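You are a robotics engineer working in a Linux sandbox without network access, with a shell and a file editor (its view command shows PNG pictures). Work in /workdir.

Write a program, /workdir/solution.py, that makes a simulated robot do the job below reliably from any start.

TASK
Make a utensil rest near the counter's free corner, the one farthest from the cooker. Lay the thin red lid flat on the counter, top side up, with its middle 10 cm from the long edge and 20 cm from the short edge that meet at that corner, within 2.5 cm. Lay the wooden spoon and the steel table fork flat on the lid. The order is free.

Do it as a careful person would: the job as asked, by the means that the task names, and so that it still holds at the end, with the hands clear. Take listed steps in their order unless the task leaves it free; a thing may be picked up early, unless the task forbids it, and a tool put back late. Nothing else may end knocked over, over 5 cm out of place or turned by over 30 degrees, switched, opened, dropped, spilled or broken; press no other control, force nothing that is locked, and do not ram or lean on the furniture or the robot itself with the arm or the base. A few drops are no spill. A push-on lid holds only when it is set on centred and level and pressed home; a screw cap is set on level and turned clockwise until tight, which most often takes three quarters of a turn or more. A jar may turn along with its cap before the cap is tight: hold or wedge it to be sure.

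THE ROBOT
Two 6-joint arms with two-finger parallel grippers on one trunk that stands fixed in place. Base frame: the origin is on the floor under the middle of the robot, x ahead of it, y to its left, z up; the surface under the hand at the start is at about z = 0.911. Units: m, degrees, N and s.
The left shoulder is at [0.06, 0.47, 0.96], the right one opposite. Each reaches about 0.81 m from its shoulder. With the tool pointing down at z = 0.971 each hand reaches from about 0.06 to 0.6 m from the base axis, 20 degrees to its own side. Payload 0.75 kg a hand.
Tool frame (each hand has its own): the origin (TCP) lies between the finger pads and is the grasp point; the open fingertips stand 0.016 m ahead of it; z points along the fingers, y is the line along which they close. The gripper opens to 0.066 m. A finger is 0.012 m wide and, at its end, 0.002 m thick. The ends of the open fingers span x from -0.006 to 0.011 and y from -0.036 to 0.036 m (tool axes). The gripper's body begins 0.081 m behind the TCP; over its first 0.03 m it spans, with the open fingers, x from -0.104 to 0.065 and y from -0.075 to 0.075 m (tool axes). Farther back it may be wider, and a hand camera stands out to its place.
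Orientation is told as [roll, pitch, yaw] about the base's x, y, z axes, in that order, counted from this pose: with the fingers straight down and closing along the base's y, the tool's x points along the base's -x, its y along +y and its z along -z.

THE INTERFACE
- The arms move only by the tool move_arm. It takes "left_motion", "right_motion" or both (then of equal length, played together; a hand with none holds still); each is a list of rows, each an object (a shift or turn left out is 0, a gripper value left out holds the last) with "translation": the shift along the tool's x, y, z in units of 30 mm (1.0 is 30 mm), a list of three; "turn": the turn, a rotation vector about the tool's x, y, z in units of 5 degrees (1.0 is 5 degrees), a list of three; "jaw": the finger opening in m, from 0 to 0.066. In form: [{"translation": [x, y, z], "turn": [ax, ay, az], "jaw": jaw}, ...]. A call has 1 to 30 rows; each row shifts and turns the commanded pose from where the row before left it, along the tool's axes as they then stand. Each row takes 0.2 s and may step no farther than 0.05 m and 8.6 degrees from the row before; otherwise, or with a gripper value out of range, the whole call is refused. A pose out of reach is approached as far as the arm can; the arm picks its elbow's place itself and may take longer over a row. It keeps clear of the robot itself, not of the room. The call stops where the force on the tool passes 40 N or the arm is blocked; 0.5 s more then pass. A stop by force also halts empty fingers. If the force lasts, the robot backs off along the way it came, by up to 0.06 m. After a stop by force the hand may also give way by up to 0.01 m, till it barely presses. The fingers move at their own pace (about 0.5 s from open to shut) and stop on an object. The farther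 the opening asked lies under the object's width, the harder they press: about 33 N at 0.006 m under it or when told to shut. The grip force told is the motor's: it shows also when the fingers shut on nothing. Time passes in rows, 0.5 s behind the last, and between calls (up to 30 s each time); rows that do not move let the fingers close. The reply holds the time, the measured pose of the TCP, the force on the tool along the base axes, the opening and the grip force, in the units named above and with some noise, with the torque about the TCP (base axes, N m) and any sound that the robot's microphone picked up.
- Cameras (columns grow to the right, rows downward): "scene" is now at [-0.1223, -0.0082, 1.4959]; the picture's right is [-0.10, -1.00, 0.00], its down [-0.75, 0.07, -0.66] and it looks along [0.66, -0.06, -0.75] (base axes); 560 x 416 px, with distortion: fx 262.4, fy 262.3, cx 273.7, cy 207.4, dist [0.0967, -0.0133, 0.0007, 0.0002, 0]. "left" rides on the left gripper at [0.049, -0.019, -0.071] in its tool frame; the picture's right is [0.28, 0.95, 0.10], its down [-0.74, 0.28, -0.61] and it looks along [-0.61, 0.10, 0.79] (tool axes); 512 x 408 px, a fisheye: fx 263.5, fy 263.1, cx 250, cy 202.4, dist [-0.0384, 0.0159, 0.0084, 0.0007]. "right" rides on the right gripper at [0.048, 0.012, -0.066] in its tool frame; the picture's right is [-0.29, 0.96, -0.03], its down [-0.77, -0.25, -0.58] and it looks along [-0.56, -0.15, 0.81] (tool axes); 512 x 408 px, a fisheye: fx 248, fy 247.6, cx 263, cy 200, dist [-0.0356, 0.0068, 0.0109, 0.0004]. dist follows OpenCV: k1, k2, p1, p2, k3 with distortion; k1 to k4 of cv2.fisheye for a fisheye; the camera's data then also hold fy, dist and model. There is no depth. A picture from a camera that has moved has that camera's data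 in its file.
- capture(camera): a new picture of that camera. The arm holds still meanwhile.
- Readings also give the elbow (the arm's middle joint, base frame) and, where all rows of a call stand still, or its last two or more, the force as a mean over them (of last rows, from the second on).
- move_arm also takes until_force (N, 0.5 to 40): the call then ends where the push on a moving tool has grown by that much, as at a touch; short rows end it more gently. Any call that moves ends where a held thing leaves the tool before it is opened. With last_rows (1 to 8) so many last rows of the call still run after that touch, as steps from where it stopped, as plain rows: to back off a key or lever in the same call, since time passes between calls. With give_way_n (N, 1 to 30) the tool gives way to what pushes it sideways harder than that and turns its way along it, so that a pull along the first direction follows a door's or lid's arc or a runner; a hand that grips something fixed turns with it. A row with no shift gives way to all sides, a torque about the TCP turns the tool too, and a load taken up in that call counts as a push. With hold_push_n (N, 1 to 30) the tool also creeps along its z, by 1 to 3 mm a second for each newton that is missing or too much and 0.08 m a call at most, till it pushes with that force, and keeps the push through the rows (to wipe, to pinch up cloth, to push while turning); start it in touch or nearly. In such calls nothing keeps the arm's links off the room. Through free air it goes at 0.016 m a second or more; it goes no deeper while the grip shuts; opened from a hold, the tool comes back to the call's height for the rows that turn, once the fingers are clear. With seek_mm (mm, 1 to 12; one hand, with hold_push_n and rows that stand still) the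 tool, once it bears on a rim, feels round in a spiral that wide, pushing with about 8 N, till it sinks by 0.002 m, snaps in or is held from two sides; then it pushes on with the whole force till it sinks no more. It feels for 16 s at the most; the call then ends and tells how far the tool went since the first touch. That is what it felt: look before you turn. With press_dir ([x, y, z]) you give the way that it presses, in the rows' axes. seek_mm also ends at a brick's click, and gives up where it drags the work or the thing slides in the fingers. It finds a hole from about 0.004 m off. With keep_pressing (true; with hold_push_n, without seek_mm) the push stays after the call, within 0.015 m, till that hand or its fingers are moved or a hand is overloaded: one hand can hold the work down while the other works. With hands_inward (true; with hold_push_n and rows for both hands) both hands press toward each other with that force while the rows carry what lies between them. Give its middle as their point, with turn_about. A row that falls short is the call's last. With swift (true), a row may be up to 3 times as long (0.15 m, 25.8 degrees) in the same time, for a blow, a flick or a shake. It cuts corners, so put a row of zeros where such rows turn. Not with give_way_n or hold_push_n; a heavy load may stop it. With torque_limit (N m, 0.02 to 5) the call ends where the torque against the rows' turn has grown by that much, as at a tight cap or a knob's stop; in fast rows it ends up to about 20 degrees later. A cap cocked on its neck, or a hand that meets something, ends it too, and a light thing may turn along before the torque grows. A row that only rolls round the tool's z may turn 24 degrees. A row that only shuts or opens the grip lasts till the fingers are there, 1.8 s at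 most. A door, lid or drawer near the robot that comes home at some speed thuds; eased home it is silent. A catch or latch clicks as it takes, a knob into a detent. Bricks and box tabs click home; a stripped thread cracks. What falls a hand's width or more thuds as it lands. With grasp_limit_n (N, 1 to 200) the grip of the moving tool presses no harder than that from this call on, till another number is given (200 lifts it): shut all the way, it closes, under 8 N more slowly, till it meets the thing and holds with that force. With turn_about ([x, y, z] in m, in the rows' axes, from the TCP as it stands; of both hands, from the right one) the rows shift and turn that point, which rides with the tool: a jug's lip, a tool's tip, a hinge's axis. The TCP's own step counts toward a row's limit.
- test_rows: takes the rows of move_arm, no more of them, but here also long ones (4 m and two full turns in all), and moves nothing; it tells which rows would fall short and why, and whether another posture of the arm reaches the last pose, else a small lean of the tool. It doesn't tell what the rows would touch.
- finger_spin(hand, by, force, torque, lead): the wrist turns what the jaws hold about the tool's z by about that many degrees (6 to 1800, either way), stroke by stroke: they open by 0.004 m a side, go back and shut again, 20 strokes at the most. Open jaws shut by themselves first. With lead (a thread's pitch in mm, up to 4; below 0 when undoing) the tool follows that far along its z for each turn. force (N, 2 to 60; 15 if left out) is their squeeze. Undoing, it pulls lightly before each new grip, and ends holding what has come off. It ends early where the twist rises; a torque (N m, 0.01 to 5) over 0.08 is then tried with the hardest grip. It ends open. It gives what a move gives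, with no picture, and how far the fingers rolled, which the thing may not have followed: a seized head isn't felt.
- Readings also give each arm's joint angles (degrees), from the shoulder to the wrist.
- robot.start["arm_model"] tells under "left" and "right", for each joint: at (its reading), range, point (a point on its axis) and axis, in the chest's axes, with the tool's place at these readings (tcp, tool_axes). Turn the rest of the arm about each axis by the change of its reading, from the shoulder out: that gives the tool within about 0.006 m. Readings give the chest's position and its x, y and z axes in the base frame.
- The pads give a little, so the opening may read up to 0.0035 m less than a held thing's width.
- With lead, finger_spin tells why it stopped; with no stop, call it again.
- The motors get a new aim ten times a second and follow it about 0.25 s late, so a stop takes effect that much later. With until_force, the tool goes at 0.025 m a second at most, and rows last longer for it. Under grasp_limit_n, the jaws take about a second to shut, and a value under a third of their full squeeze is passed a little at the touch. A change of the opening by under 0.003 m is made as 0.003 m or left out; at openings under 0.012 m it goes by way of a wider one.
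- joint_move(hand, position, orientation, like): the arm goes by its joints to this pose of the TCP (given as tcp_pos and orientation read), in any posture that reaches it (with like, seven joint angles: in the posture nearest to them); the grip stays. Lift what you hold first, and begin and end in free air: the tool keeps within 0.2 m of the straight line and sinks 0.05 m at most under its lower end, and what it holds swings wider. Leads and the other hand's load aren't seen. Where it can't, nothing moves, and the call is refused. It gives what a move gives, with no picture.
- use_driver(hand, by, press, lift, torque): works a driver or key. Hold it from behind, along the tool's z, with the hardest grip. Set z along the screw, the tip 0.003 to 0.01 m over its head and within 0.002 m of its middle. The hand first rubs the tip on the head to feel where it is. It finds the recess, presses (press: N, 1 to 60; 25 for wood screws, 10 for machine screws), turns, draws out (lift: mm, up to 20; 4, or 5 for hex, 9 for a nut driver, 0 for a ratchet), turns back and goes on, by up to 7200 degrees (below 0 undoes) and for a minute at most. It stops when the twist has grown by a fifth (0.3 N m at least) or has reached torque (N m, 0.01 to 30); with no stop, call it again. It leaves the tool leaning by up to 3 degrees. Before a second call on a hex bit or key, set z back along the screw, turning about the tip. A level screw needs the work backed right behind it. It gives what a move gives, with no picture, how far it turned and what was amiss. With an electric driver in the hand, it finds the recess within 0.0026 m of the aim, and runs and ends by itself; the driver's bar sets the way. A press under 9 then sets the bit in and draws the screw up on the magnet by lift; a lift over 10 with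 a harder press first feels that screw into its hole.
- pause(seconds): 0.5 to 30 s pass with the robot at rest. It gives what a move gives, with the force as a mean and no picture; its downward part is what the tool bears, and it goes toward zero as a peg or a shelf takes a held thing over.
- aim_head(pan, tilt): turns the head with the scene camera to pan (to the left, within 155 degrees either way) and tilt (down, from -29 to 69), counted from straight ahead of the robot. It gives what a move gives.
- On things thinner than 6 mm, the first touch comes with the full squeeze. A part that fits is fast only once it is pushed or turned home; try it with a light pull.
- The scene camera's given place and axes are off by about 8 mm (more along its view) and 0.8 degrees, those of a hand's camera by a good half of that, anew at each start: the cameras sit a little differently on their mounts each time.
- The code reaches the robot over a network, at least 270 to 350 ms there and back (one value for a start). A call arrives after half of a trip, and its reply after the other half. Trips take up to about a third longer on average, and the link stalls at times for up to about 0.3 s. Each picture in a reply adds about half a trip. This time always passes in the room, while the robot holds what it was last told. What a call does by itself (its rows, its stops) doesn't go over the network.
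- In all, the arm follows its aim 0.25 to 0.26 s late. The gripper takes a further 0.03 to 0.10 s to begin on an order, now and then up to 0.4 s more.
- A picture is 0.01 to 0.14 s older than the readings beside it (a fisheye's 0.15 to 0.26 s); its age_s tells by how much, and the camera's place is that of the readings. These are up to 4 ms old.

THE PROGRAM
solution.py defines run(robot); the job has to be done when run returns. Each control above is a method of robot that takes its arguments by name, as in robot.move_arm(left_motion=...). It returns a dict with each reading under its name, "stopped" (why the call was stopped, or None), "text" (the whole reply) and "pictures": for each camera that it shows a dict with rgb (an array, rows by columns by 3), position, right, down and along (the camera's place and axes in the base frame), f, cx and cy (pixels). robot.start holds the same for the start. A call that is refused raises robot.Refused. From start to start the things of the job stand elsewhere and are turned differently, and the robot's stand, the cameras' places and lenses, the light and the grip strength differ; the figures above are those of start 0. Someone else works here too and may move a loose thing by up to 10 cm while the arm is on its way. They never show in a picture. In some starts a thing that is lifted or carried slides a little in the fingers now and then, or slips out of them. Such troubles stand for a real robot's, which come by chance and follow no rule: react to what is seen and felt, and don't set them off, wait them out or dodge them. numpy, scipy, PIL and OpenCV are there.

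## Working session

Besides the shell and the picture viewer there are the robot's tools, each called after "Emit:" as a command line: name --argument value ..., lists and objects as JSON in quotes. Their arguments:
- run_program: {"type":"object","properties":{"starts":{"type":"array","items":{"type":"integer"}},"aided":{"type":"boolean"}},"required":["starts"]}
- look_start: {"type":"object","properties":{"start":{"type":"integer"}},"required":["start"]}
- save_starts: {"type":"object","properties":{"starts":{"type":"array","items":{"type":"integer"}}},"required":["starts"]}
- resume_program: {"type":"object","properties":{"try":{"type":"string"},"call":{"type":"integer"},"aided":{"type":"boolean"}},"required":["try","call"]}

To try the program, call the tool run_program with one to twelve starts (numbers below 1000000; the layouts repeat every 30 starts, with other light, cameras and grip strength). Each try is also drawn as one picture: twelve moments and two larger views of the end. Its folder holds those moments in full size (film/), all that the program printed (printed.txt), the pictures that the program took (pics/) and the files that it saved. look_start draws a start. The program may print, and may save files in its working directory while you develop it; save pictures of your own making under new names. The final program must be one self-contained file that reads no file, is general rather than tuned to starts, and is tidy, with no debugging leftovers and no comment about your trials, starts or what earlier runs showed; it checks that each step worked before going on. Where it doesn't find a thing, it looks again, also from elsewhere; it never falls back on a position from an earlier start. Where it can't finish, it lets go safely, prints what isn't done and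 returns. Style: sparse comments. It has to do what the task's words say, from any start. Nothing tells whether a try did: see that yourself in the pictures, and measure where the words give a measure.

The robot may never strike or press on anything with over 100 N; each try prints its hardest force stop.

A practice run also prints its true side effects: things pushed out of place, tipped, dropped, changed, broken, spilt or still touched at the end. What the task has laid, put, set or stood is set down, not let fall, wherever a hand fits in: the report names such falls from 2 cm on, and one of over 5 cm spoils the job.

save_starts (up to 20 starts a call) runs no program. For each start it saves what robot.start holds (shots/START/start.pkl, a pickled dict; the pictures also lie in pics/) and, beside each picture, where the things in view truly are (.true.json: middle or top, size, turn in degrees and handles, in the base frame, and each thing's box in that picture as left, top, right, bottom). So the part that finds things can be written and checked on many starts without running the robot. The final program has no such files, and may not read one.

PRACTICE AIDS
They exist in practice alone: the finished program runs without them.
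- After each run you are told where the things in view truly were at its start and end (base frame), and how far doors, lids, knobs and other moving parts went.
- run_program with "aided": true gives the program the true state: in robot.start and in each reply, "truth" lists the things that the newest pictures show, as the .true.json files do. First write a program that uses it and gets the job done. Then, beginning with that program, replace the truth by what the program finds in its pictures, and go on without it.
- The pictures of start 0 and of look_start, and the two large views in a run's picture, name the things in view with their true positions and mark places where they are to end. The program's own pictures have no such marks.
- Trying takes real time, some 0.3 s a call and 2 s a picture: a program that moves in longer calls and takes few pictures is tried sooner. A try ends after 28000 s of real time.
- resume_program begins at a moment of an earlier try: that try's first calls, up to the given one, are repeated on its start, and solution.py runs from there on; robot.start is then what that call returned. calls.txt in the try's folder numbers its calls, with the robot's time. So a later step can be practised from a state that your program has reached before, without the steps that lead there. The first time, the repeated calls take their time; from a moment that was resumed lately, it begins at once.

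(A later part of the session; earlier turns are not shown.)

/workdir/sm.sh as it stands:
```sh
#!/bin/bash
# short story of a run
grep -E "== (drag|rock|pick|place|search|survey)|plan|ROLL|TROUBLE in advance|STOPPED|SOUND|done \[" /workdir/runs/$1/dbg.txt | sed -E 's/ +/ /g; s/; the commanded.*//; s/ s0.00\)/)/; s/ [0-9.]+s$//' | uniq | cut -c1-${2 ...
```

```bash
cd /workdir && ./sm.sh 041_start1029 | head -150
```

```text
[0] == search lid
[0] == survey
[8] == search spoon
[8] == search fork
 plan lid [] 1 shift lid:r 3.9 [-22 12°] -> (0.403,0.009,89° l0.0)
 plan lid [] 1 shift lid:r 3.3 [-22 12°] -> (0.403,0.009,89° l0.0)
[28] == pick right lid 
[35] == place right lid 
 plan lid [] 1 lay lid:l 0.8 [2 12°] -> (0.435,0.229,89° l0.0)
 done [] lid at [0.4259 0.0788]
 plan lid [] 1 lay lid:l 0.2 [2 12°] -> (0.431,0.234,88° l0.0)
[47] == pick left lid 
[55] == place left lid 
 done ['lid'] lid at [0.2012 0.1019]
 plan fork [] 1 drag fork:l 6.9 [-82] -> (0.693,0.331,28° l0.0)
 plan fork [] 1 drag fork:l 6.9 [-82] -> (0.692,0.331,28° l0.0)
[64] == drag left fork 
 plan fork [] 1 drag fork:l 6.1 [-82] -> (0.652,0.318,29° l0.0)
 plan fork [] 1 drag fork:l 27.9 [-82] -> (0.768,0.213,29° l0.0)
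 plan fork [] 2 drag fork:l 27.9 [-82] -> (0.768,0.213,29° l0.0)
[73] == drag left fork 
 plan fork [] 1 drag fork:l 20.3 [-94] -> (0.748,0.222,28° l0.0)
 plan fork [] 2 drag fork:l 20.3 [-94] -> (0.748,0.222,28° l0.0)
 plan fork [] 1 drag fork:l 28.8 [-94] -> (0.764,0.199,30° l0.0)
 plan fork [] 2 drag fork:l 28.8 [-94] -> (0.764,0.199,30° l0.0)
[82] == drag left fork 
 plan fork [] 1 drag fork:l 21.7 [-82] -> (0.684,0.201,29° l0.0)
 plan fork [] 2 drag fork:l 21.7 [-82] -> (0.684,0.201,29° l0.0)
 plan fork [] 1 drag fork:l 29.5 [-82] -> (0.766,0.211,30° l0.0)
 plan fork [] 2 drag fork:l 29.5 [-82] -> (0.766,0.211,30° l0.0)
[91] == drag left fork 
 plan fork [] 1 drag fork:l 22.2 [-94] -> (0.717,0.210,30° l0.0)
 plan fork [] 2 drag fork:l 22.2 [-94] -> (0.717,0.210,30° l0.0)
 plan fork [] 1 drag fork:l 29.9 [-94] -> (0.765,0.216,36° l0.0)
 plan fork [] 2 drag fork:l 29.9 [-94] -> (0.765,0.216,36° l0.0)
[100] == drag left fork 
 plan fork [] 1 drag fork:l 23.0 [-82] -> (0.685,0.214,34° l0.0)
 plan fork [] 2 drag fork:l 23.0 [-82] -> (0.685,0.214,34° l0.0)
 plan fork [] 1 drag fork:l 31.5 [-94] -> (0.762,0.216,38° l0.0)
 plan fork [] 2 drag fork:l 31.5 [-94] -> (0.762,0.216,38° l0.0)
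[109] == drag left fork 
 plan fork [] 1 drag fork:l 30.4 [-82] -> (0.757,0.222,37° l0.0)
 plan fork [] 2 drag fork:l 30.4 [-82] -> (0.757,0.222,37° l0.0)
 plan fork [] 1 drag fork:l 33.1 [-94] -> (0.762,0.217,39° l0.0)
 plan fork [] 2 drag fork:l 33.1 [-94] -> (0.762,0.217,39° l0.0)
[118] == drag left fork 
 plan fork [] 1 drag fork:l 26.8 [-94] -> (0.719,0.242,38° l0.0)
 plan fork [] 2 drag fork:l 26.8 [-94] -> (0.719,0.242,38° l0.0)
 plan fork [] 1 none -> None
 plan fork [] 2 none -> None
 plan fork [] 1 drag fork:l 30.3 [-82] -> (0.761,0.216,42° l0.0)
 plan fork [] 2 drag fork:l 30.3 [-82] -> (0.761,0.216,42° l0.0)
[127] == drag left fork 
 plan fork [] 1 drag fork:l 31.9 [-82] -> (0.749,0.218,39° l0.0)
 plan fork [] 2 drag fork:l 31.9 [-82] -> (0.749,0.218,39° l0.0)
 plan fork [] 1 none -> None
 plan fork [] 2 none -> None
 plan fork [] 1 drag fork:l 31.5 [-82] -> (0.758,0.219,45° l0.0)
 plan fork [] 2 drag fork:l 31.5 [-82] -> (0.758,0.219,45° l0.0)
[136] == drag left fork 
 plan fork [] 1 drag fork:l 33.2 [-82] -> (0.751,0.226,43° l0.0)
 plan fork [] 2 drag fork:l 33.2 [-82] -> (0.751,0.226,43° l0.0)
 plan fork [] 1 none -> None
 plan fork [] 2 none -> None
 plan fork [] 1 drag fork:l 33.4 [-82] -> (0.758,0.219,46° l0.0)
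 plan fork [] 2 drag fork:l 33.4 [-82] -> (0.758,0.219,46° l0.0)
[145] == drag left fork 
 plan fork [] 1 drag fork:l 34.5 [-94] -> (0.750,0.226,43° l0.0)
 plan fork [] 2 drag fork:l 34.5 [-94] -> (0.750,0.226,43° l0.0)
 plan fork [] 1 drag fork:l 25.9 [-94] -> (0.731,0.233,44° l0.0)
 plan fork [] 2 drag fork:l 25.9 [-94] -> (0.731,0.233,44° l0.0)
[154] == drag left fork 
 plan fork [] 1 drag fork:l 26.2 [-82] -> (0.714,0.245,44° l0.0)
 plan fork [] 2 drag fork:l 26.2 [-82] -> (0.714,0.245,44° l0.0)
 plan fork [] 1 drag fork:l 26.1 [-82] -> (0.728,0.231,40° l0.0)
 plan fork [] 2 drag fork:l 26.1 [-82] -> (0.728,0.231,40° l0.0)
[163] == drag left fork 
 plan spoon [] 1 drag spoon:r 5.7 [107] -> (0.414,-0.046,-92° l0.0)
 plan spoon [] 1 drag spoon:r 5.2 [107] -> (0.417,-0.045,-92° l0.0)
[176] == drag right spoon 
 plan spoon [] 1 lay spoon:l 2.7 [-25 36°] -> (0.416,0.271,-93° l0.0275)
 plan spoon [] 1 lay spoon:l 1.7 [-24 30°] -> (0.416,0.271,-93° l0.0275)
[188] == pick left spoon 
[195] == place left spoon 
 [205] ROLL -18.3 
 done ['lid'] lid at [0.2012 0.1022] spoon [28. 16.] 180°
[205] == rock left spoon 
 [215] ROLL -0.7 
 done ['spoon', 'lid'] lid at [0.2012 0.1017] spoon [31. 18.] 179°
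```

```bash
cd /workdir && cat src/a_core.py src/d_plan.py
```

```text
"""Lay the red lid near the counter's free corner, then the wooden spoon and the fork on it."""
import collections
import functools
import itertools

import cv2
import numpy as np
from scipy import ndimage as ndi
from scipy.spatial.transform import Rotation

UP = np.array([0.0, 0.0, 1.0])
DOWNWARD = np.diag([-1.0, 1.0, -1.0])
TIP = 0.016
WIDE = 0.066
COUNTER_GUESS = 0.911
LEAST_BEND = 33


class Trouble(Exception):
    """A step did not go as planned."""


# ---------------------------------------------------------------- geometry

def turn(vector):
    return Rotation.from_rotvec(vector).as_matrix()


def rotation_vector(R):
    return Rotation.from_matrix(R).as_rotvec()


def rotation(axis, angle):
    i, j = (axis + 1) % 3, (axis + 2) % 3
    R = np.zeros(np.shape(angle) + (3, 3))
    R[..., axis, axis] = 1
    R[..., i, i] = R[..., j, j] = np.cos(angle)
    R[..., j, i], R[..., i, j] = np.sin(angle), -np.sin(angle)
    return R


rot_x, rot_y, rot_z = (functools.partial(rotation, axis) for axis in range(3))


def wrap(a, period=2 * np.pi):
    return (a + period / 2) % period - period / 2


def direction(a):
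    return np.array([np.cos(a), np.sin(a)])


def camera_axes(picture):
    u, _, vt = np.linalg.svd(np.array([picture['right'], picture['down'], picture['along']], float).T)
    return u @ vt


# ---------------------------------------------------------------- arms

class Arm:
    """One arm. Poses are true ones: the joint readings plus their calibrated offsets."""

    def __init__(self, robot, side):
        self.robot, self.side = robot, side
        self.sign = 1 if side == 'left' else -1
        self.reply = robot.start
        model = robot.start['arm_model'][side]
        points = np.array(model['point'])
        self.shoulder = points[1] + robot.start['chest position']
        self.upper = np.linalg.norm(points[3] - points[1])
        self.fore = np.linalg.norm(points[5] - points[3])
        self.hand = np.linalg.norm(np.array(model['tcp']) - points[5])
        self.offsets = np.zeros(6)
        self.mount_error = np.zeros(6)
        p, R = self.read_pose()
        picture = robot.start['pictures'][side]
        self.mount = R.T @ (np.array(picture['position']) - p), R.T @ camera_axes(picture)
        self.aim = self.wanted = self.read_joints()
        self.lead = self.trim = np.zeros(6)
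        self.least_bend = LEAST_BEND
        self.anchored = self.parked = self.strained = False
        self.finger_masks = []

    def forward(self, q):
        heading, a1, a2 = rot_z(q[0]), q[1], q[1] + q[2]
        reach = self.upper * np.sin(a1) + self.fore * np.sin(a2)
        rise = self.upper * np.cos(a1) + self.fore * np.cos(a2)
        R = heading @ rot_y(a2) @ rot_z(q[3]) @ rot_y(q[4]) @ rot_z(q[5])
        return self.shoulder + heading @ [reach, 0.0, rise] + self.hand * R[:, 2], R

    def inverse(self, p, R):
        x, y, z = np.moveaxis(p - self.hand * R[..., 2] - self.shoulder, -1, 0)
        span = np.clip(np.sqrt(x * x + y * y + z * z), 0.1, self.upper + self.fore - 1e-6)
        line = np.arctan2(np.hypot(x, y), z)
        a1 = line - np.arccos((self.upper ** 2 + span ** 2 - self.fore ** 2) / (2 * self.upper * span))
        a2 = line + np.arccos((self.fore ** 2 + span ** 2 - self.upper ** 2) / (2 * self.fore * span))
        heading = np.arctan2(y, x)
        M = rot_y(-a2) @ rot_z(-heading) @ R
        return np.stack([heading, a1, a2 - a1, np.arctan2(M[..., 1, 2], M[..., 0, 2]),
                         np.arccos(np.clip(M[..., 2, 2], -1, 1)), np.arctan2(M[..., 2, 1], -M[..., 2, 0])], -1)

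    def slack(self, p, R):
        """Degrees by which a pose keeps clear of the nearest joint limit."""
        q = np.degrees(self.inverse(p, R) - self.offsets).T
        return np.min([80 - q[1], q[2] - self.least_bend, 130 - q[2], 100 - abs(q[3]),
                       124 - q[4], q[4] - 15, 172 - abs(q[5])], axis=0)

    def read_pose(self):
        angles = self.reply[self.side + '_orientation']
        R = Rotation.from_euler('xyz', angles, degrees=True).as_matrix() @ DOWNWARD
        return np.array(self.reply[self.side + '_tcp_pos']), R

    def read_joints(self):
        return self.inverse(*self.read_pose())

    def pose(self):
        return self.forward(self.read_joints() + self.offsets)

    def wanted_pose(self):
        return self.forward(self.wanted + self.offsets)

    def gap(self):
        return self.reply[self.side + '_finger_gap']

    def holding(self):
        return 0.002 < self.gap() < 0.02 and self.reply[self.side + '_gripper_force'] > 5

    def to_polar(self, p, R):
        """Heading, radius and height about the shoulder, then the tool's lean (two) and spin."""
        heading = self.heading(p)
        local = rot_z(-heading) @ R
        axis = np.cross(-UP, local[:, 2])
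        size = np.linalg.norm(axis)
        lean = axis / max(size, 1e-9) * np.arctan2(size, -local[2, 2])
        rest = turn(-lean) @ local @ DOWNWARD
        return np.array([heading, self.radius(p), p[2], lean[0], lean[1], np.arctan2(rest[1, 0], rest[0, 0])])

    def from_polar(self, c):
        p = np.append(self.shoulder[:2] + c[1] * direction(c[0]), c[2])
        return p, rot_z(c[0]) @ turn([c[3], c[4], 0.0]) @ rot_z(c[5]) @ DOWNWARD

    def heading(self, point):
        return np.arctan2(point[1] - self.shoulder[1], point[0] - self.shoulder[0])

    def radius(self, point):
        return np.linalg.norm(point[..., :2] - self.shoulder[:2], axis=-1)

    def leaning(self, point, lean, spin=0):
        """The tool's axes at a point when it points outward by so many degrees."""
        return self.from_polar([self.heading(point), 0, 0, 0, -np.radians(lean), np.radians(spin)])[1]

    def accept(self, reply):
        self.reply = reply
        if reply['stopped'] or 'out of reach' in reply['text']:
            self.aim = self.wanted = self.read_joints()
            self.anchored, self.strained = False, 'force' in (reply['stopped'] or '')
            raise Trouble(f"the {self.side} arm stopped: {reply['stopped'] or 'out of reach'}")

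    def send(self, rows, **options):
        for first in range(0, len(rows), 30):
            self.accept(self.robot.move_arm(**{self.side + '_motion': rows[first:first + 30]}, **options))

    def anchor(self):
        """Rows count from the commanded pose, so set that outright whenever it is in doubt."""
        if self.strained:
            self.fold()
        if not self.anchored:
            self.trim = np.zeros(6)
            p, R = self.forward(self.command())
            angles = Rotation.from_matrix(R @ DOWNWARD).as_euler('xyz', degrees=True)
            try:
                reply = self.robot.joint_move(hand=self.side, position=p.tolist(), orientation=angles.tolist(),
                                              like=self.reply[self.side + '_joint angles'])
            except self.robot.Refused:
                self.follow([self.command()])
            else:
                self.aim, self.anchored = self.command(), True
                self.accept(reply)

    def fold(self):
        """Stretched out, the friction of shoulder and elbow together reads as a hard push: move them by turns."""
        self.strained = False
        if np.degrees(self.wanted[2]) < 45:
            self.least_bend = max(self.least_bend, np.degrees(self.wanted[2]) + 2)
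        while np.degrees(self.wanted[2]) < 45:
            for step, lead in (([0, -2, 0, 0, 2, 0], -1.0), ([0, 0, 3.8, 0, -3.8, 0], 1.0)):
                self.wanted, self.lead, self.anchored = self.wanted + np.radians(step), np.full(6, lead), False
                self.anchor()

    def follow(self, joints, jaw=None, rest=0):
        """Command a list of joint vectors, one or more rows each."""
        rows, (p, R) = [], self.forward(self.aim)
        for q in joints:
            p1, R1 = self.forward(q)
            spin = rotation_vector(R.T @ R1)
            parts = int(max(np.linalg.norm(p1 - p) / 0.048, np.degrees(np.linalg.norm(spin)) / 8.3)) + 1
            for k in range(parts):
                shift = (R @ turn(spin * k / parts)).T @ (p1 - p) / parts
                rows.append({'translation': (shift / 0.03).tolist(), 'turn': (np.degrees(spin) / parts / 5).tolist()})
            p, R = p1, R1
        if jaw is not None:
            rows[0]['jaw'] = jaw
        self.aim, self.parked = joints[-1], False
        self.send(rows + [{}] * rest)

    def path(self, start, end, step=0.04):
        """Poses from start to end, round the shoulder, eased in and out."""
        a, b = self.to_polar(*start), self.to_polar(*end)
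        d = b - a
        length = np.linalg.norm([d[0] * max(a[1], b[1]), d[1], d[2]])
        angle = np.degrees(np.linalg.norm([d[0] + d[5], d[3], d[4]]))
        count = int(max(length / step, angle / 8)) + 3
        speed = np.minimum(np.minimum(np.arange(count), np.arange(count)[::-1]) + 1, 3)
        return [self.from_polar(a + d * t) for t in np.cumsum(speed) / speed.sum()]

    def command(self):
        """The aim that brings the joints to where they are wanted, against friction and sag."""
        load = np.sin(self.wanted[1])
        sag = np.radians([0, 0.83 + 1.07 * load, 0.38, 0, 0, 0])
        friction = np.radians([0.12, 0.75 + 0.6 * load, 0.38, 0, 0.2, 0.15])
        return self.wanted - sag + self.lead * friction + self.trim

    def want(self, p, R):
        """The aim for a pose, which is drawn in where it would stretch the arm too far."""
        x, y, z = p - self.hand * R[:, 2] - self.shoulder
        span = abs(self.upper + self.fore * np.exp(1j * (np.radians(self.least_bend) + self.offsets[2])))
        p = p - np.array([x, y, 0]) * max(1 - np.sqrt((span ** 2 - z ** 2) / (x * x + y * y)), 0)
        step = self.inverse(p, R) - self.offsets - self.wanted
        self.wanted = self.wanted + step
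        self.lead = np.clip(self.lead + step / np.radians(0.12), -1, 1)
        return self.command()

    def trace(self, poses, jaw=None, rest=0):
        self.follow([self.want(*pose) for pose in poses], jaw, rest)

    def move(self, p, R, step=0.04, jaw=None, rest=0):
        self.anchor()
        self.trace(self.path(self.wanted_pose(), (p, R), step), jaw, rest)

    def settle(self, within=(0.002, 0.002, 0.005), tries=3):
        """Make up for the joints' lag until the tool is where it is wanted."""
        for _ in range(tries):
            if np.linalg.norm((self.pose()[0] - self.wanted_pose()[0]) / within) < 1:
                break
            self.trim = self.trim + self.wanted - self.read_joints()
            self.follow([(self.aim + self.command()) / 2, self.command()])

    def grip(self, *openings):
        self.send([row for jaw in openings for row in ({'jaw': min(jaw, WIDE)}, {}, {}, {})])

    def press(self, rows, force=4, shift=(0.0, 0.0), **grip):
        """Bear lightly on what is under the tool for some rows, and shift or grip meanwhile."""
        p, R = self.forward(self.aim)
        row = dict(grip, translation=(R[:2].T @ shift / rows / 0.03).tolist())
        self.send([row] * rows, hold_push_n=force, press_dir=(R.T @ -UP).tolist())
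        p = np.append(p[:2] + shift, self.read_pose()[0][2] - 0.008)
        self.aim, self.wanted, self.anchored = self.inverse(p, R), self.read_joints(), False

    def lift(self, height):
        p, R = self.wanted_pose()
        self.want(p + height * UP, R)
        self.anchored = False
        self.anchor()

    def viewpoints(self, target, axis, distance, slant):
        """Poses from which the hand camera sees the target past the fingers, at a slant across the axis, best first."""
        options, sight = [], np.array([-np.tan(max(slant, 0.25)), -16 * slant * self.mount[0][1], 1])
        for lean, spin in itertools.product(range(0, 61, 10), range(-160, 161, 20)):
            R = self.leaning(target, lean, spin)
            ray = R @ sight / np.linalg.norm(sight)
            p = target - distance * ray - R @ self.mount[0]
            if ray[2] < -0.45 and self.slack(p, R) > 6:
                along, across = np.arctan(ray @ rot_z(axis)[:, :2] / -ray[2])
                askew = wrap(np.arctan2(R[1, 1], R[0, 1]) - axis, np.pi)
                options.append((5 * along ** 2 + 5 * (abs(across) - slant) ** 2 + 2 * askew ** 2 + (spin / 150) ** 2,
                                p, R))
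        return [option[1:] for option in sorted(options, key=lambda option: option[0])]

    def park(self):
        if not self.parked:
            self.anchor()
            heading, radius, z, _, _, spin = self.to_polar(*self.wanted_pose())
            self.move(*self.from_polar([heading, min(radius, 0.4), max(z, 1.12), 0, 0, spin]), jaw=WIDE)
            self.move(*self.from_polar([1.6 * self.sign, 0.38, 1.14, 0, 0, 0]))
            self.parked = True


# ---------------------------------------------------------------- planning

LID_FLOOR = 0.023
FINGERS = np.array([(x, side * y, z) for side in (-1, 1) for x, y, z in
                    [(0, 0.018, TIP), (0, 0.024, -0.01), (-0.012, 0.034, -0.04), (0.012, 0.034, -0.04)]])
BODY = np.array([(x, y, -0.081) for x in (-0.104, -0.06, -0.02, 0.02, 0.065) for y in np.linspace(-0.075, 0.075, 5)]
                + [(0.05, y, -0.055) for y in (-0.02, 0.02)])
HAND = np.r_[FINGERS, BODY]


class Terrain:
    """Heights above the counter."""
    GRID = Grid([0.1, -1.25], [1.1, 1.25], 0.005)

    def __init__(self, heights=None):
        self.heights = np.zeros(self.GRID.shape, np.float32) if heights is None else heights

    @classmethod
    def from_scene(cls, finder, corner, without):
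        """As high as things can be that stand on the counter and fill the cluttered pixels."""
        low, tall = (mask.astype(np.float32) for mask in finder.clutter(without))
        terrain, standing = cls(), on_counter(corner, cls.GRID.points(0), 0.06)
        for z in np.arange(0, 0.18, 0.01):
            standing &= finder.view.flatten(low if z < 0.055 else tall, cls.GRID, finder.counter + z) > 0.3
            terrain.heights[standing] = z + 0.012
        return terrain.widened(0.01)

    @classmethod
    def footprint(cls, shape, spot):
        mask = np.zeros(cls.GRID.shape, np.uint8)
        outline = spot.to_world(shape.outline * spot.size)
        return cv2.fillPoly(mask, [np.round(cls.GRID.index(outline)[:, ::-1]).astype(np.int32)], 1) > 0

    def plus(self, things):
        heights = self.heights
        for shape, spot in things:
            along = spot.to_local(self.GRID.points(0))[..., 0]
            top = spot.lift + 0.004 + np.interp(along, shape.rows[:, 0], shape.rows[:, 2])
            heights = np.maximum(heights, self.footprint(shape, spot) * top)
        return Terrain(heights.astype(np.float32))

    def widened(self, margin):
        size = 2 * round(margin / self.GRID.cell) + 1
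        return Terrain(cv2.dilate(self.heights, cv2.getStructuringElement(cv2.MORPH_ELLIPSE, (size, size))))

    def at(self, points):
        index = np.clip(np.round(self.GRID.index(points)).astype(int), 0, np.array(self.GRID.shape) - 1)
        return self.heights[index[..., 0], index[..., 1]]


class Grasps:
    """The ways to hold a thing: tool poses in its frame, and what each costs."""

    def __init__(self, holds, floor, jaw):
        self.floor, self.jaw = floor, jaw
        found = []
        for (x, y, yaw, cost), flip, pitch in itertools.product(holds, (0, np.pi), range(-42, 43, 6)):
            R = rot_z(yaw + flip) @ rot_y(np.radians(pitch)) @ DOWNWARD
            p = np.array([x, y, 0.0]) - 0.008 * R[:, 2]
            p[2] += floor - lowest_tip(p, R, jaw)
            if (p + BODY @ R.T)[:, 2].min() > floor + 0.016:
                found.append((p, R, cost + (pitch / 30) ** 2))
        self.points, self.turns, self.costs = (np.array(column) for column in zip(*found))

    def pose(self, spot, counter, which=slice(None)):
        axes = rot_z(spot.yaw) @ rot_x(spot.roll)
        return self.points[which] @ axes.T + [*spot.xy, counter + spot.lift], axes @ self.turns[which]

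    def spot(self, p, R, counter, which):
        """Where the thing is when the tool that holds it has this pose."""
        axes = R @ self.turns[which].T
        origin = p - axes @ self.points[which]
        return Spot(origin, np.arctan2(axes[1, 0], axes[0, 0]), origin[2] - counter)


GRASPS = {
    LID: Grasps([(x, y, 0, (x / 0.045) ** 2) for x in (-0.04, -0.02, 0, 0.02, 0.04) for y in (-0.044, 0.044)]
                + [(x, 0, np.pi / 2, 1.2) for x in (-0.078, 0.078)], LID_FLOOR, 0.05),
    SPOON: Grasps([(s, 0, 0, ((s - 0.02) / 0.06) ** 2) for s in np.arange(-0.06, 0.05, 0.02)], 0.0, 0.032),
    FORK: Grasps([(s, 0, 0, ((s + 0.02) / 0.04) ** 2) for s in np.arange(-0.05, 0.001, 0.01)], 0.0, 0.03),
}

# Where a fingertip comes down on either side of the spoon's bowl to tip it level.
ROCKING = {side: Grasps([(0.107, side * 0.018, 0, 0)], 0.0, 0.0) for side in (-1, 1)}

# Where the fingertips can bear on a thing to draw it nearer. On a handle they aim at its far side.
PressPoint = collections.namedtuple('PressPoint', 'along height beyond cost')
PRESS_POINTS = {shape: [PressPoint(*row) for row in rows] for shape, rows in (
    (LID, [(0.0, LID_FLOOR, 0.004, 0)]),
    (SPOON, [(0.107, 0.006, 0.004, 0), (-0.12, 0.011, 0.009, 1), (-0.14, 0.011, 0.009, 3)]),
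    (FORK, [(0.047, 0.003, 0.004, 0), (-0.082, 0.003, 0.005, 0.5), (-0.094, 0.003, 0.005, 3)]))}


def press_pose(arm, spot, counter, point):
    xy = spot.to_world([point.along * spot.size, 0])
    tips = np.append(xy + point.beyond * direction(arm.heading(xy)), counter + point.height)
    for lean in range(18, 55, 6):
        R = arm.leaning(xy, lean)
        p = tips - R @ [0.006, 0, TIP]
        if arm.slack(p, R) > (14 if lean < 48 else 3):
            break
    return p, R


Move = collections.namedtuple('Move', 'cost kind shape arm hold target')
NO_MOVE = Move(np.inf, None, None, None, None, None)


def cheapest(moves):
    return min([NO_MOVE, *moves], key=lambda move: move.cost)


class Planner:
    """Chooses the next move on one thing's way to any of its targets.

    The kinds of move: 'lay' it there, 'shift' it to a stopover on the counter, 'drag' it within reach.
    """
    DETOUR = 2.5

    def __init__(self, shape, spot, targets, arms, terrain, counter, corner):
        """Targets and arms come with a cost each."""
        self.shape, self.spot, self.arms, self.grasps = shape, spot, arms, GRASPS[shape]
        self.terrain, self.counter, self.corner = terrain, counter, corner
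        self.crossed = terrain.widened(0.04)
        self.ends = {target: self.options(target, dict.fromkeys(arms, cost)) for target, cost in targets.items()}
        self.start = self.options(spot, arms)

    def pose_costs(self, arm, p, R):
        """For tool poses: how near each comes to the joints' limits and to other things."""
        slack = np.minimum(arm.slack(p, R), arm.slack(p + 0.012 * UP, R))
        fit = slack > 2
        costs = np.where(fit, 1.5 * ramp(slack, 16, 2) ** 2, np.inf)
        hand = p[fit, None] + HAND @ R[fit].transpose(0, 2, 1)
        room = hand[..., 2] - self.counter - self.terrain.at(hand) - np.where(HAND[:, 2] > -0.05, -0.006, 0.02)
        costs[fit] += 5 * ramp(-room.min(1), 0, 0.015)
        return costs

    def options(self, spot, arms):
        """For each arm: the cost and the wrist's roll of each grasp of the thing at the spot, and its place."""
        p, R = self.grasps.pose(spot, self.counter)
        return {arm: (self.pose_costs(arm, p, R) + cost, arm.inverse(p, R) @ [1, 0, 0, 0, 0, -1], spot.xy)
                for arm, cost in arms.items()}

    def way_cost(self, arm, start, end):
        """The risk in carrying the thing over others, on which it would land if it slipped."""
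        heading, radius = np.linspace(*((arm.heading(xy), arm.radius(xy)) for xy in (start, end)), 20).T
        heights = self.crossed.at(arm.shoulder[:2] + (radius * direction(heading)).T)
        return np.linalg.norm(end - start) * np.mean(12 * (heights > 0) * (self.shape is LID) + 12 * (heights > 0.06))

    def link(self, kind, first, second, target):
        moves = []
        for arm in self.arms:
            (here, spin, start), (there, end_spin, end) = first[arm], second[arm]
            costs = self.grasps.costs + here + there + 0.08 * (end_spin - spin) ** 2
            if costs.min() < np.inf:
                cost = costs.min() + self.way_cost(arm, start, end)
                moves.append(Move(cost, kind, self.shape, arm, costs.argmin(), target))
        return cheapest(moves)

    def lay(self, start):
        return cheapest(self.link('lay', start, end, target) for target, end in self.ends.items())

    def covered(self, spot):
        outline = self.shape.outline * self.spot.size
        return spot.to_world(np.r_[outline, outline[::4] / 2])

    def stopovers(self, taken):
        yaws = np.radians(np.arange(0, 360, 30))
        for along, inward, yaw in itertools.product(np.arange(0.1, 0.9, 0.04), np.arange(0.07, 0.34, 0.035), yaws):
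            stop = Spot(self.corner.to_world([along, inward]), self.corner.yaw + yaw, 0.0, self.spot.size)
            covered = self.covered(stop)
            if on_counter(self.corner, covered, 0.02).all() and not taken.at(covered).any():
                yield stop

    def shift(self, taken):
        able = [[arm for arm in self.arms if any(np.isfinite(options[arm][0]).any() for options in group)]
                for group in ([self.start], self.ends.values())]
        best = NO_MOVE
        if not all(able):
            return best

        def stretch(stop):
            return max(min(abs(arm.radius(stop.xy) - 0.42) for arm in some) for some in able)

        for stop in sorted(self.stopovers(taken.widened(0.02)), key=stretch)[:200]:
            middle = self.options(stop, dict.fromkeys(self.arms, 0))
            first = self.link('shift', self.start, middle, stop)
            cost = first.cost + self.DETOUR + np.linalg.norm(stop.xy - self.spot.xy)
            if cost < best.cost:
                best = cheapest([best, first._replace(cost=cost + self.lay(middle).cost)])
        return best

    def onward(self, stop):
        """The cost from a stopover on; a guess where that takes more than one move."""
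        far, still = (min(arm.radius(spot.xy) for arm in self.arms) - 0.5 for spot in (self.spot, stop))
        guess = self.DETOUR + 3 + 30 * max(still, 0) + 15 * (far < 0.01)
        return min(self.lay(self.options(stop, dict.fromkeys(self.arms, 0))).cost, guess)

    def drags(self, used):
        """All ways to drag the thing; those used before cost more."""
        crowded = self.terrain.widened(0.01)

        def hindrance(spot):
            covered = self.covered(spot)
            return np.count_nonzero((crowded.at(covered) > 0) | ~on_counter(self.corner, covered, 0.03))

        for (arm, cost), point in itertools.product(self.arms.items(), PRESS_POINTS[self.shape]):
            p, R = press_pose(arm, self.spot, self.counter, point)
            cost += self.DETOUR + point.cost + 1.5 * used[arm, point]
            for swerve in np.radians(range(-100, 101, 25)):
                pulls = -np.outer(np.arange(0, 0.16, 0.015), rot_z(arm.heading(p) + swerve)[:, 0])
                costs = np.maximum.accumulate(self.pose_costs(arm, p + pulls, np.array([R] * len(pulls))))
                for n, pull in enumerate(pulls[np.isfinite(costs)]):
                    stop = Spot(self.spot.xy + pull[:2], self.spot.yaw, 0.0, self.spot.size)
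                    if hindrance(stop) > hindrance(self.spot):
                        break
                    if n and n % 2 == 0:
                        total = cost + 2 * costs[n] + 0.1 * n + swerve ** 2 + self.onward(stop)
                        yield Move(total, 'drag', self.shape, arm, point, stop)
```

```bash
cd /workdir && cat src/e_job.py
```

```text
# ---------------------------------------------------------------- the job

GOAL = (0.2, 0.1)
SURE = {LID: 0.37, SPOON: 0.5, FORK: 0.33}
FAINT = 0.27
HOVER = 0.04
ROCKING_HEIGHTS = (0.005, 0.002, 0.008)
THINGS = (LID, FORK, SPOON)

# Places on the lid. The fork lies level within the rim; the spoon does when its bowl bears on the rim.
# The roll keeps the bowl from rocking over to the side on which it would stay askew.
# Rests are the points that bear (along the utensil) and how far each may be from the lid's middle line.
Slot = collections.namedtuple('Slot', 'along across lift roll rests')
SLOTS = {FORK: Slot(-0.022, 0.019, 0.025, 0.0, ((-0.08, 0.036), (0.045, 0.026))),
         SPOON: Slot(-0.035, 0.017, 0.0275, np.radians(-2), ((-0.05, 0.033), (0.107, 0.03)))}


def clearance(first, second):
    """The gap between two (shape, spot), below zero where they overlap."""
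    (shape, spot), (other, other_spot) = first, second
    x, y = spot.to_local(other_spot.to_world(other.outline * other_spot.size)).T
    return np.maximum(abs(x) - shape.rows[-1, 0], abs(y) - np.interp(x, shape.rows[:, 0], shape.rows[:, 1])).min()


class Job:
    def __init__(self, robot):
        self.robot = robot
        self.arms = [Arm(robot, side) for side in ('left', 'right')]
        self.calibration = Calibration(self.arms)
        self.pan = robot.start['head pan, tilt'][0]
        self.spots, self.in_scene, self.done = {}, {}, set()
        self.scene = self.corner = self.rough_corner = None
        self.clutter = Terrain()
        self.used, self.doubts = collections.Counter(), collections.Counter()
        self.rocking_heights = list(ROCKING_HEIGHTS)

    @property
    def counter(self):
        return self.calibration.counter

    def terrain(self, *without):
        return self.clutter.plus(thing for thing in self.spots.items() if thing[0] not in without)

    # ------------------------------------------------------------ moving

    def travel(self, arm, p, R, load=None, jaw=None):
        """Go to a pose, or as close above it as is clear. A load is carried low."""
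        arm.anchor()
        arm.trim = np.zeros(6)
        start = arm.wanted_pose()
        points, room = HAND, np.full(len(HAND), 0.006 if load else 0.02)
        if load:
            shape, grasp = load
            underside = shape.outline * [1, 1, 0]
            points = np.r_[points, (underside - GRASPS[shape].points[grasp]) @ GRASPS[shape].turns[grasp]]
            room = np.r_[room, np.full(len(underside), 0.014)]
        terrain = self.terrain(load and load[0]).widened(0.01 if load else 0.02)
        poses = arm.path(start, (p, R), 0.025 if load else 0.04)
        places = np.array([p + points @ R.T for p, R in poses])
        rise = np.maximum((terrain.at(places) + self.counter + room - places[..., 2]).max(1), 0)
        steps = abs(np.subtract.outer(*[np.arange(len(poses))] * 2))
        rise = (rise - 0.012 * np.maximum(steps - 1, 0)).max(1)
        lift = [(start[0] + z * UP, start[1]) for z in np.arange(rise[0], 0, -0.012)[::-1]]
        arm.trace(lift + [(p + z * UP, R) for (p, R), z in zip(poses, rise)], jaw, rest=1)

    def take_turn(self, arm, near):
        """Clear the other arm away and see that this one is calibrated."""
        for other in self.arms:
            if other is not arm:
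                other.park()
        if arm.parked:
            self.travel(arm, *arm.from_polar([arm.heading(near), 0.36, 1.12, 0, 0, 0]))
        if self.calibration.support(arm) < 3:
            self.calibrate(arm, near)

    def calibrate(self, arm, near):
        xy = Terrain.GRID.points(0)[..., :2]
        bare = on_counter(self.corner, xy) * (1 - 25 * self.terrain().heights)
        merit = blur(bare, 16) - 0.5 * np.linalg.norm(xy - near, axis=2)
        merit -= 5 * np.maximum(arm.radius(xy) - 0.5, 0)
        target = xy.reshape(-1, 2)[merit.argmax()]
        heading, radius = arm.heading(target), arm.radius(target)
        for n, (out, rise, lean, spin) in enumerate([(0, 0, 0, -80), (0, 0, 0, 0), (0.08, 0, 20, 80), (0, 0.02, 0, 45),
                                                     (0.06, 0.02, 20, -40), (0.04, 0.04, 10, 10)]):
            if n >= 3 and self.calibration.support(arm) >= 3:
                break
            self.travel(arm, *arm.from_polar([heading, min(radius, 0.47) + out, 1.05 + rise, 0,
                                              -np.radians(lean), np.radians(spin)]), jaw=WIDE)
            self.snap(arm, learn=True)

    # ------------------------------------------------------------ looking

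    def snap(self, arm, learn=False):
        view = View(self.robot.capture(camera=arm.side)['pictures'][arm.side], arm)
        if learn:
            self.calibration.add_view(view)
        finder = Finder(view, self.counter)
        if not arm.holding():
            arm.finger_masks.append(finder.hidden)
            finder.hidden = np.mean(arm.finger_masks, axis=0) > 0.7
        return finder

    def look(self, arm, xy, axis, distance=0.25, slant=0.0):
        self.take_turn(arm, xy)
        terrain = self.terrain().widened(0.03)
        for p, R in arm.viewpoints(np.append(xy, self.counter), axis, distance, slant):
            hand = p + HAND @ R.T
            if (hand[:, 2] - self.counter - terrain.at(hand)).min() > 0.02:
                self.travel(arm, p, R, jaw=WIDE)
                return self.snap(arm, learn=True)
        if distance > 0.4:
            raise Trouble(f'the {arm.side} hand cannot look there')
        return self.look(arm, xy, axis, distance + 0.06, slant)

    def nearest_arm(self, xy):
        return min(self.arms, key=lambda arm: arm.radius(xy) + 0.05 * arm.parked)

    def seen_on_lid(self, spot, view):
        eye = view.pose()[0]
        xy = spot.xy + (eye[:2] - spot.xy) * (LID_FLOOR - spot.lift) / (eye[2] - self.counter - spot.lift)
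        return (abs(self.spots[LID].to_local(xy)) < [0.09, 0.05]).all()

    def expected(self, shape, spot):
        known, period = self.spots.get(shape), np.pi if shape is LID else 2 * np.pi
        return known and np.linalg.norm(spot.xy - known.xy) < 0.03 and abs(wrap(spot.yaw - known.yaw, period)) < 0.1

    def sight(self, finder, shape, centre, half, sure=None):
        """Note where the thing lies if the view shows it near the centre."""
        found = finder.find(shape, centre, half)
        if shape is not LID and LID in self.spots and np.linalg.norm(self.spots[LID].xy - centre) < np.max(half) + 0.1:
            found = [spot for spot in found + finder.find(shape, centre, half, SLOTS[shape].lift)
                     if self.seen_on_lid(spot, finder.view) == bool(spot.lift)]
        found = [spot for spot in found if on_counter(self.corner, spot.xy, -0.02)
                 and spot.score > (FAINT if self.expected(shape, spot) else sure or SURE[shape])]
        if found:
            self.spots[shape] = max(found, key=lambda spot: spot.score)
        return bool(found)

    def locate(self, arm, shape):
        """Measure the thing with the hand camera, and whatever else of the job lies in view."""
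        spot = self.spots[shape]
        for twist, distance in ((0, 0.25), (0.9, 0.3)):
            finder = self.look(arm, spot.xy, spot.yaw + twist, distance)
            for other, known in list(self.spots.items()):
                if other is not shape and other not in self.done:
                    now = finder.track(other, known, 0.035)
                    self.spots[other], now.arm = now if now.score > 0.5 else known, None
            if self.sight(finder, shape, spot.xy, 0.14):
                return
        self.forget(shape)
        raise Trouble(f'the {shape.name} is not where it was')

    def forget(self, shape):
        self.spots.pop(shape, None)
        self.scene, self.doubts[shape] = None, 0

    def survey(self):
        """Take in the whole counter with the scene camera."""
        for arm in self.arms:
            arm.park()
        sights = []
        for turned in (0, 25, -25, 50):
            self.robot.aim_head(pan=self.pan + turned, tilt=46)
            scene = Finder(View(self.robot.capture(camera='scene')['pictures']['scene']), self.counter)
            sights.append((scene, scene.find_corner(Spot([0.33, 0.2], -np.pi / 2), (0.95, 0.15), 14)))
            self.scene, self.rough_corner = max(sights, key=lambda sight: sight[1].score)
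            if self.rough_corner.score > 0.55 - 0.05 * len(sights):
                break
        self.corner = self.corner or self.rough_corner
        for shape in (LID, SPOON):
            if shape not in self.spots:
                self.sight(self.scene, shape, self.corner.to_world([0.45, 0.26]), (0.28, 0.46), 0.55)
        self.in_scene = {}
        self.map_clutter()

    def map_clutter(self):
        for shape, spot in self.spots.items():
            if shape not in self.in_scene:
                self.in_scene[shape] = self.scene.track(shape, spot, 0.04)
        self.clutter = Terrain.from_scene(self.scene, self.rough_corner, self.in_scene.items())

    def search(self, shape):
        """Look with the hands wherever the scene picture suggests, then all over the counter."""
        def promise(spot):
            far = self.nearest_arm(spot.xy).radius(spot.xy)
            taken = any(clearance((shape, spot), thing) < 0.005 for thing in self.in_scene.items())
            tall = self.clutter.at(spot.to_world(shape.outline)).max() > 0.08
            endless = self.scene.runs_on(shape, evidence, spot).mean()
            return spot.score - 2 * max(far - 0.72, 0) - 0.4 * (taken + tall + endless)

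        if not self.scene:
            self.survey()
        if shape in self.spots:
            return
        guesses = self.scene.find(shape, self.corner.to_world([0.45, 0.26]), (0.28, 0.46), count=12)
        places, evidence = [], self.scene.evidence(shape)
        for guess in sorted(guesses, key=promise, reverse=True):
            if on_counter(self.corner, guess.xy, 0.03) and all(np.linalg.norm(guess.xy - p.xy) > 0.08 for p in places):
                places.append(guess)
        sweep = [Spot(self.corner.to_world([along, inward]), self.corner.yaw)
                 for along in (0.13, 0.35, 0.57, 0.79) for inward in (0.37, 0.14)]
        for place in places[:5] + sweep:
            try:
                finder = self.look(self.nearest_arm(place.xy), place.xy, place.yaw)
            except Trouble:
                continue
            if self.sight(finder, shape, place.xy, 0.16):
                self.map_clutter()
                return
        self.scene = None
        raise Trouble(f'the {shape.name} was not found')

    def inspect(self, arm):
        """Measure the corner and what lies near it in one picture, and note what is as it should be."""
        self.done, self.corner.arm = set(), None
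        for aim, half, sure in (((0.14, 0.075), 0.07, 0.35), ((0.1, 0.04), 0.2, 0.4), ((0.12, 0.055), 0.05, 0.2)):
            finder = self.look(arm, self.corner.to_world(aim), self.corner.yaw, 0.3)
            corner = finder.find_corner(self.corner, (half, half), 6)
            if corner.score > sure:
                break
        else:
            raise Trouble("the counter's corner is not clear to see")
        self.corner, corner.arm = corner, arm
        goal = corner.to_world(GOAL)
        for shape in THINGS:
            near = shape in self.spots and np.linalg.norm(self.spots[shape].xy - goal) < 0.1
            if near and self.sight(finder, shape, goal, 0.12) and self.in_place(shape):
                if shape is not SPOON or self.spoon_is_level(arm):
                    self.done.add(shape)
        if self.done == set(THINGS) and self.nearest_arm(goal) is not arm:
            self.inspect(self.nearest_arm(goal))

    def spoon_is_level(self, arm):
        """The spoon can come to rest askew; from the side its bowl then looks wider or narrower."""
        spot = self.spots[SPOON]
        spot.askew = self.look(arm, spot.to_world([0.1, 0]), spot.yaw, 0.22, 0.7).roll(SPOON, spot)
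        return abs(spot.askew) < np.radians(8)

    def in_place(self, shape):
        spot = self.spots[shape]
        if shape is LID:
            laden = any(other.lift for other in self.spots.values())
            return np.linalg.norm(self.corner.to_local(spot.xy) - GOAL) < (0.02 if laden else 0.012)
        if LID not in self.done or not spot.lift:
            return False
        lid, slot = self.spots[LID], SLOTS[shape]
        rests = all(abs(lid.to_local(spot.to_world([along, 0]))[1]) < most for along, most in slot.rests)
        apart = all(clearance((shape, spot), (other, self.spots[other])) > -0.004 for other in self.done - {LID})
        return abs(spot.to_local(lid.xy)[0] + slot.along) < 0.016 and rests and apart

    # ------------------------------------------------------------ choosing

    def targets(self, shape, others=()):
        """Where the thing may end without touching the others, with a cost for each place."""
        goal, size = self.corner.to_world(GOAL), self.spots[shape].size
        if shape is LID:
            found = {Spot(goal, self.corner.yaw + twist, 0.0, size): abs(wrap(twist, np.pi))
                     for twist in np.radians((-20, 0, 20, 160, 180, 200))}
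        else:
            lid, slot, found = self.spots[LID] if LID in self.done else Spot(goal, self.corner.yaw), SLOTS[shape], {}
            for yaw, side, out in itertools.product((lid.yaw, lid.yaw + np.pi), (-1, 1), (0, 0.004)):
                xy = Spot(lid.xy, yaw).to_world([slot.along, side * (slot.across + out)])
                bars = any(side * Spot(lid.xy, yaw).to_local(spot.xy)[1] > 0 for other, spot in self.spots.items()
                           if other not in (LID, shape) and not spot.lift)
                found[Spot(xy, yaw, slot.lift, size, slot.roll)] = 50 * out + 0.6 * bars
        gaps = [min([1.0] + [clearance((shape, spot), other) for other in others]) for spot in found]
        return {spot: cost + 1.5 * ramp(gap, 0.009, 0.001) for (spot, cost), gap in zip(found.items(), gaps)
                if gap > (0.015 if shape is LID else 0)}

    def plan(self, shape, arms, ignoring=(), keep_free=()):
        """The next move on the thing's cheapest way to its place, or off the places that the lid needs."""
        spot = self.spots[shape]
        others = [thing for thing in self.spots.items() if thing[0] not in (shape, *ignoring)]
        beneath = [thing for thing in others if shape is LID and clearance((LID, spot), thing) < -0.012]
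        terrain = self.clutter.plus(thing for thing in others if thing not in beneath)
        targets = self.targets(shape, [thing for thing in others if shape is LID or thing[1].lift and not keep_free])
        planner = Planner(shape, spot, targets, arms, terrain, self.counter, self.corner)
        shunned = beneath + [(LID, place) for place in keep_free]
        drags = (move for move in planner.drags(self.used)
                 if all(clearance((shape, move.target), thing) > 0.01 for thing in shunned))
        if beneath:
            # A lid that rocks on a utensil gives no hold.
            move = cheapest(drags)
            if move is not NO_MOVE:
                return move
        move = NO_MOVE if keep_free else planner.lay(planner.start)
        if move.cost > planner.DETOUR + 1:
            taken = terrain.plus((LID, place) for place in [*self.targets(LID), *keep_free])
            move = cheapest([move, planner.shift(taken)])
        if move.cost > planner.DETOUR + 1 and targets and not spot.lift:
            move = cheapest([move, *drags])
        return move

    def next_move(self, shape, arms):
        """Like plan, but first clears away a utensil that lies on the lid or is in the way."""
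        move = self.plan(shape, arms)
        loose = [other for other in (SPOON, FORK) if other in self.spots.keys() - self.done - {shape}]
        gaps = [clearance((shape, self.spots[shape]), (other, self.spots[other])) for other in loose]
        for other, gap in zip(loose, gaps):
            if shape is LID and gap < -0.012:
                return self.plan(other, arms, keep_free=[self.spots[LID]]) if self.spots[other].lift else move
        for ignored in ([[other] for other in loose] + [loose] if move.cost > 7 else []):
            unhindered = self.plan(shape, arms, ignored)
            if unhindered.cost < move.cost - 4:
                first = self.plan(ignored[0], arms, keep_free=[unhindered.target] if shape is LID else [])
                if first.cost < move.cost + 2:
                    return first
        return move

    def levelling(self, spot, arms):
        """The move that tips the spoon level where it lies askew."""
        moves = []
        if spot.askew and self.rocking_heights:
            touches = ROCKING[np.sign(spot.askew)]
            for arm, cost in arms.items():
                slack = arm.slack(*touches.pose(spot, self.counter))
                costs = np.where(slack > 3, cost + touches.costs + 9 * ramp(slack, 20, 2), np.inf)
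                moves.append(Move(costs.min(), 'rock', SPOON, arm, costs.argmin(), spot))
        return cheapest(moves)

    # ------------------------------------------------------------ handling

    def approach(self, arm, shape, pose_at, jaw):
        """Bring the fingers just over their place on the thing, after a close look; returns the tool's pose there."""
        p, R = pose_at(self.spots[shape])
        self.travel(arm, p + HOVER * UP, R, jaw=WIDE)
        spot = self.snap(arm).track(shape, self.spots[shape], 0.02)
        self.doubts[shape] += 1
        if spot.score > FAINT:
            self.spots[shape], self.doubts[shape] = spot, 0
        elif self.doubts[shape] < 3:
            raise Trouble(f'the {shape.name} has moved')
        p, R = pose_at(self.spots[shape])
        arm.move(p + 0.02 * UP, R, 0.015, jaw=jaw)
        arm.settle()
        return p, R

    def drag(self, arm, shape, point, target):
        self.used[arm, point] += 1
        pull = target.xy - self.spots[shape].xy
        p, R = self.approach(arm, shape, lambda spot: press_pose(arm, spot, self.counter, point), 0.004)
        arm.move(p + 0.004 * UP, R, 0.015)
        try:
            arm.press(8, 3)
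            self.spots[shape].xy += 0.7 * pull
            arm.press(round(np.linalg.norm(pull) / 0.01), 3, pull)
        finally:
            arm.lift(0.03)

    def rock(self, arm, shape, touch, spot):
        """Tip the spoon level with a fingertip on the raised side of its bowl."""
        touches, height = ROCKING[np.sign(spot.askew)], self.rocking_heights.pop(0)
        p, R = self.approach(arm, shape, lambda spot: touches.pose(spot, self.counter, touch), 0.0)
        for z, step in ((height, 0.004), (0.018, 0.002), (HOVER, 0.02)):
            arm.move(p + z * UP, R, step)

    def pick(self, arm, shape, grasp):
        grasps = GRASPS[shape]
        jaw = 0.028 if self.spots[shape].lift else grasps.jaw
        p, R = self.approach(arm, shape, lambda spot: grasps.pose(spot, self.counter, grasp), jaw)
        if self.spots[shape].lift:
            # Pressing beside its middle would tip the lid.
            arm.move(p + 0.001 * UP, R, 0.008)
            arm.settle(0.002, 1)
        else:
            arm.move(p + 0.003 * UP, R, 0.015)
            arm.press(10)
            if abs(arm.pose()[0][2] - p[2]) < 0.004 and not grasps.floor:
                self.calibration.add_touch(arm)
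        if shape is LID:
            arm.press(4, 3, jaw=0.0)
        else:
            arm.grip(0.0)
        if not arm.holding():
            raise Trouble(f'the fingers missed the {shape.name}')
        arm.lift(0.018)

    def place(self, arm, shape, grasp, target):
        p, R = GRASPS[shape].pose(target, self.counter, grasp)
        self.travel(arm, p + 0.016 * UP, R, load=(shape, grasp))
        if target.lift:
            p = p + self.lid_shift(arm, shape, grasp)
        arm.move(p + 0.012 * UP, R, 0.01)
        arm.settle()
        arm.move(p, R, 0.005)
        arm.settle(0.003, 1)
        self.spots[shape], self.doubts[shape], self.rocking_heights = target, 0, list(ROCKING_HEIGHTS)

    def lid_shift(self, arm, shape, grasp):
        """How far to the side the lid lies of where it should, as seen past the thing in the fingers."""
        finder, lid = self.snap(arm), self.spots[LID]
        finder.hidden |= finder.silhouettes([(shape, GRASPS[shape].spot(*arm.pose(), self.counter, grasp))], 0.003)
        now = finder.track(LID, lid, 0.02)
        if now.score < NEUTRAL - 0.01:
            raise Trouble('the lid has moved')
        across = lid.to_local(now.xy)[1] if now.score > 0.3 else 0.0
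        return rot_z(lid.yaw) @ [0, across, 0]

    def let_go(self, arm):
        """Open by stages, so that the thing settles between the fingers before they leave."""
        arm.grip(*(arm.gap() + more for more in (0.001, 0.0042, 0.016)))
        p, R = arm.wanted_pose()
        arm.move(p + 0.03 * UP - 0.03 * R[:, 2], R, 0.02)

    def carry(self, arm, shape, grasp, target):
        try:
            self.pick(arm, shape, grasp)
            self.place(arm, shape, grasp, target)
        except Trouble:
            self.corner.arm = None
            if not (arm.holding() and self.attempt(self.place, arm, shape, grasp, self.spots[shape])):
                if arm.holding():
                    self.attempt(arm.press, 20)
                if arm.gap() < 0.02:
                    self.spots[shape].xy = GRASPS[shape].spot(*arm.pose(), self.counter, grasp).xy
            raise
        finally:
            self.let_go(arm)

    def perform(self, move):
        self.scene = None
        try:
            action = {'drag': self.drag, 'rock': self.rock}.get(move.kind, self.carry)
            action(move.arm, move.shape, move.hold, move.target)
        finally:
            move.arm.least_bend = max(move.arm.least_bend, LEAST_BEND)
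            for spot in self.spots.values():
                spot.arm = None
        if move.kind in ('lay', 'rock'):
            self.inspect(move.arm)

    def advance(self, shape):
        """Make the thing's next move, once the arm that is to make it has had its own look."""
        if self.doubts[shape] > 2:
            self.forget(shape)
        if shape not in self.spots:
            self.search(shape)
        for looks in range(1, 7):
            if shape in self.done or shape is not LID and LID not in self.done:
                return
            spot, arms = self.spots[shape], {arm: 0.6 * looks * arm.parked for arm in self.arms}
            move = self.levelling(spot, arms)
            if move is NO_MOVE:
                move = self.next_move(shape, arms)
            if move is NO_MOVE:
                arm = self.nearest_arm(spot.xy)
                if not spot.arm:
                    self.locate(arm, shape)
                elif arm.least_bend > 20:
                    arm.least_bend -= 6
                else:
                    self.forget(shape)
                    raise Trouble(f'no way was found to move the {shape.name}')
            elif move.kind in ('lay', 'rock') and self.corner.arm is not move.arm:
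                self.inspect(move.arm)
            elif self.spots[move.shape].arm is not move.arm:
                self.locate(move.arm, move.shape)
            else:
                return self.perform(move)

    def work(self):
        tries = dict.fromkeys(THINGS, 0)
        for shape in (LID, SPOON, FORK):
            self.attempt(self.search, shape)
        while True:
            waiting = [shape for shape in THINGS if shape not in self.done and tries[shape] < 12]
            if not waiting or LID not in self.done and LID not in waiting:
                return
            tries[waiting[0]] += 1
            self.attempt(self.advance, waiting[0])

    def attempt(self, step, *arguments):
        try:
            step(*arguments)
        except (Trouble, self.robot.Refused) as trouble:
            print(trouble)
            return False
        return True


def run(robot):
    job = Job(robot)
    job.work()
    for arm in job.arms:
        job.attempt(arm.park)
    left = [shape.name for shape in THINGS if shape not in job.done]
    print('Not in place: ' + ', '.join(left) if left else 'The spoon and the fork lie on the lid near the corner.')
```

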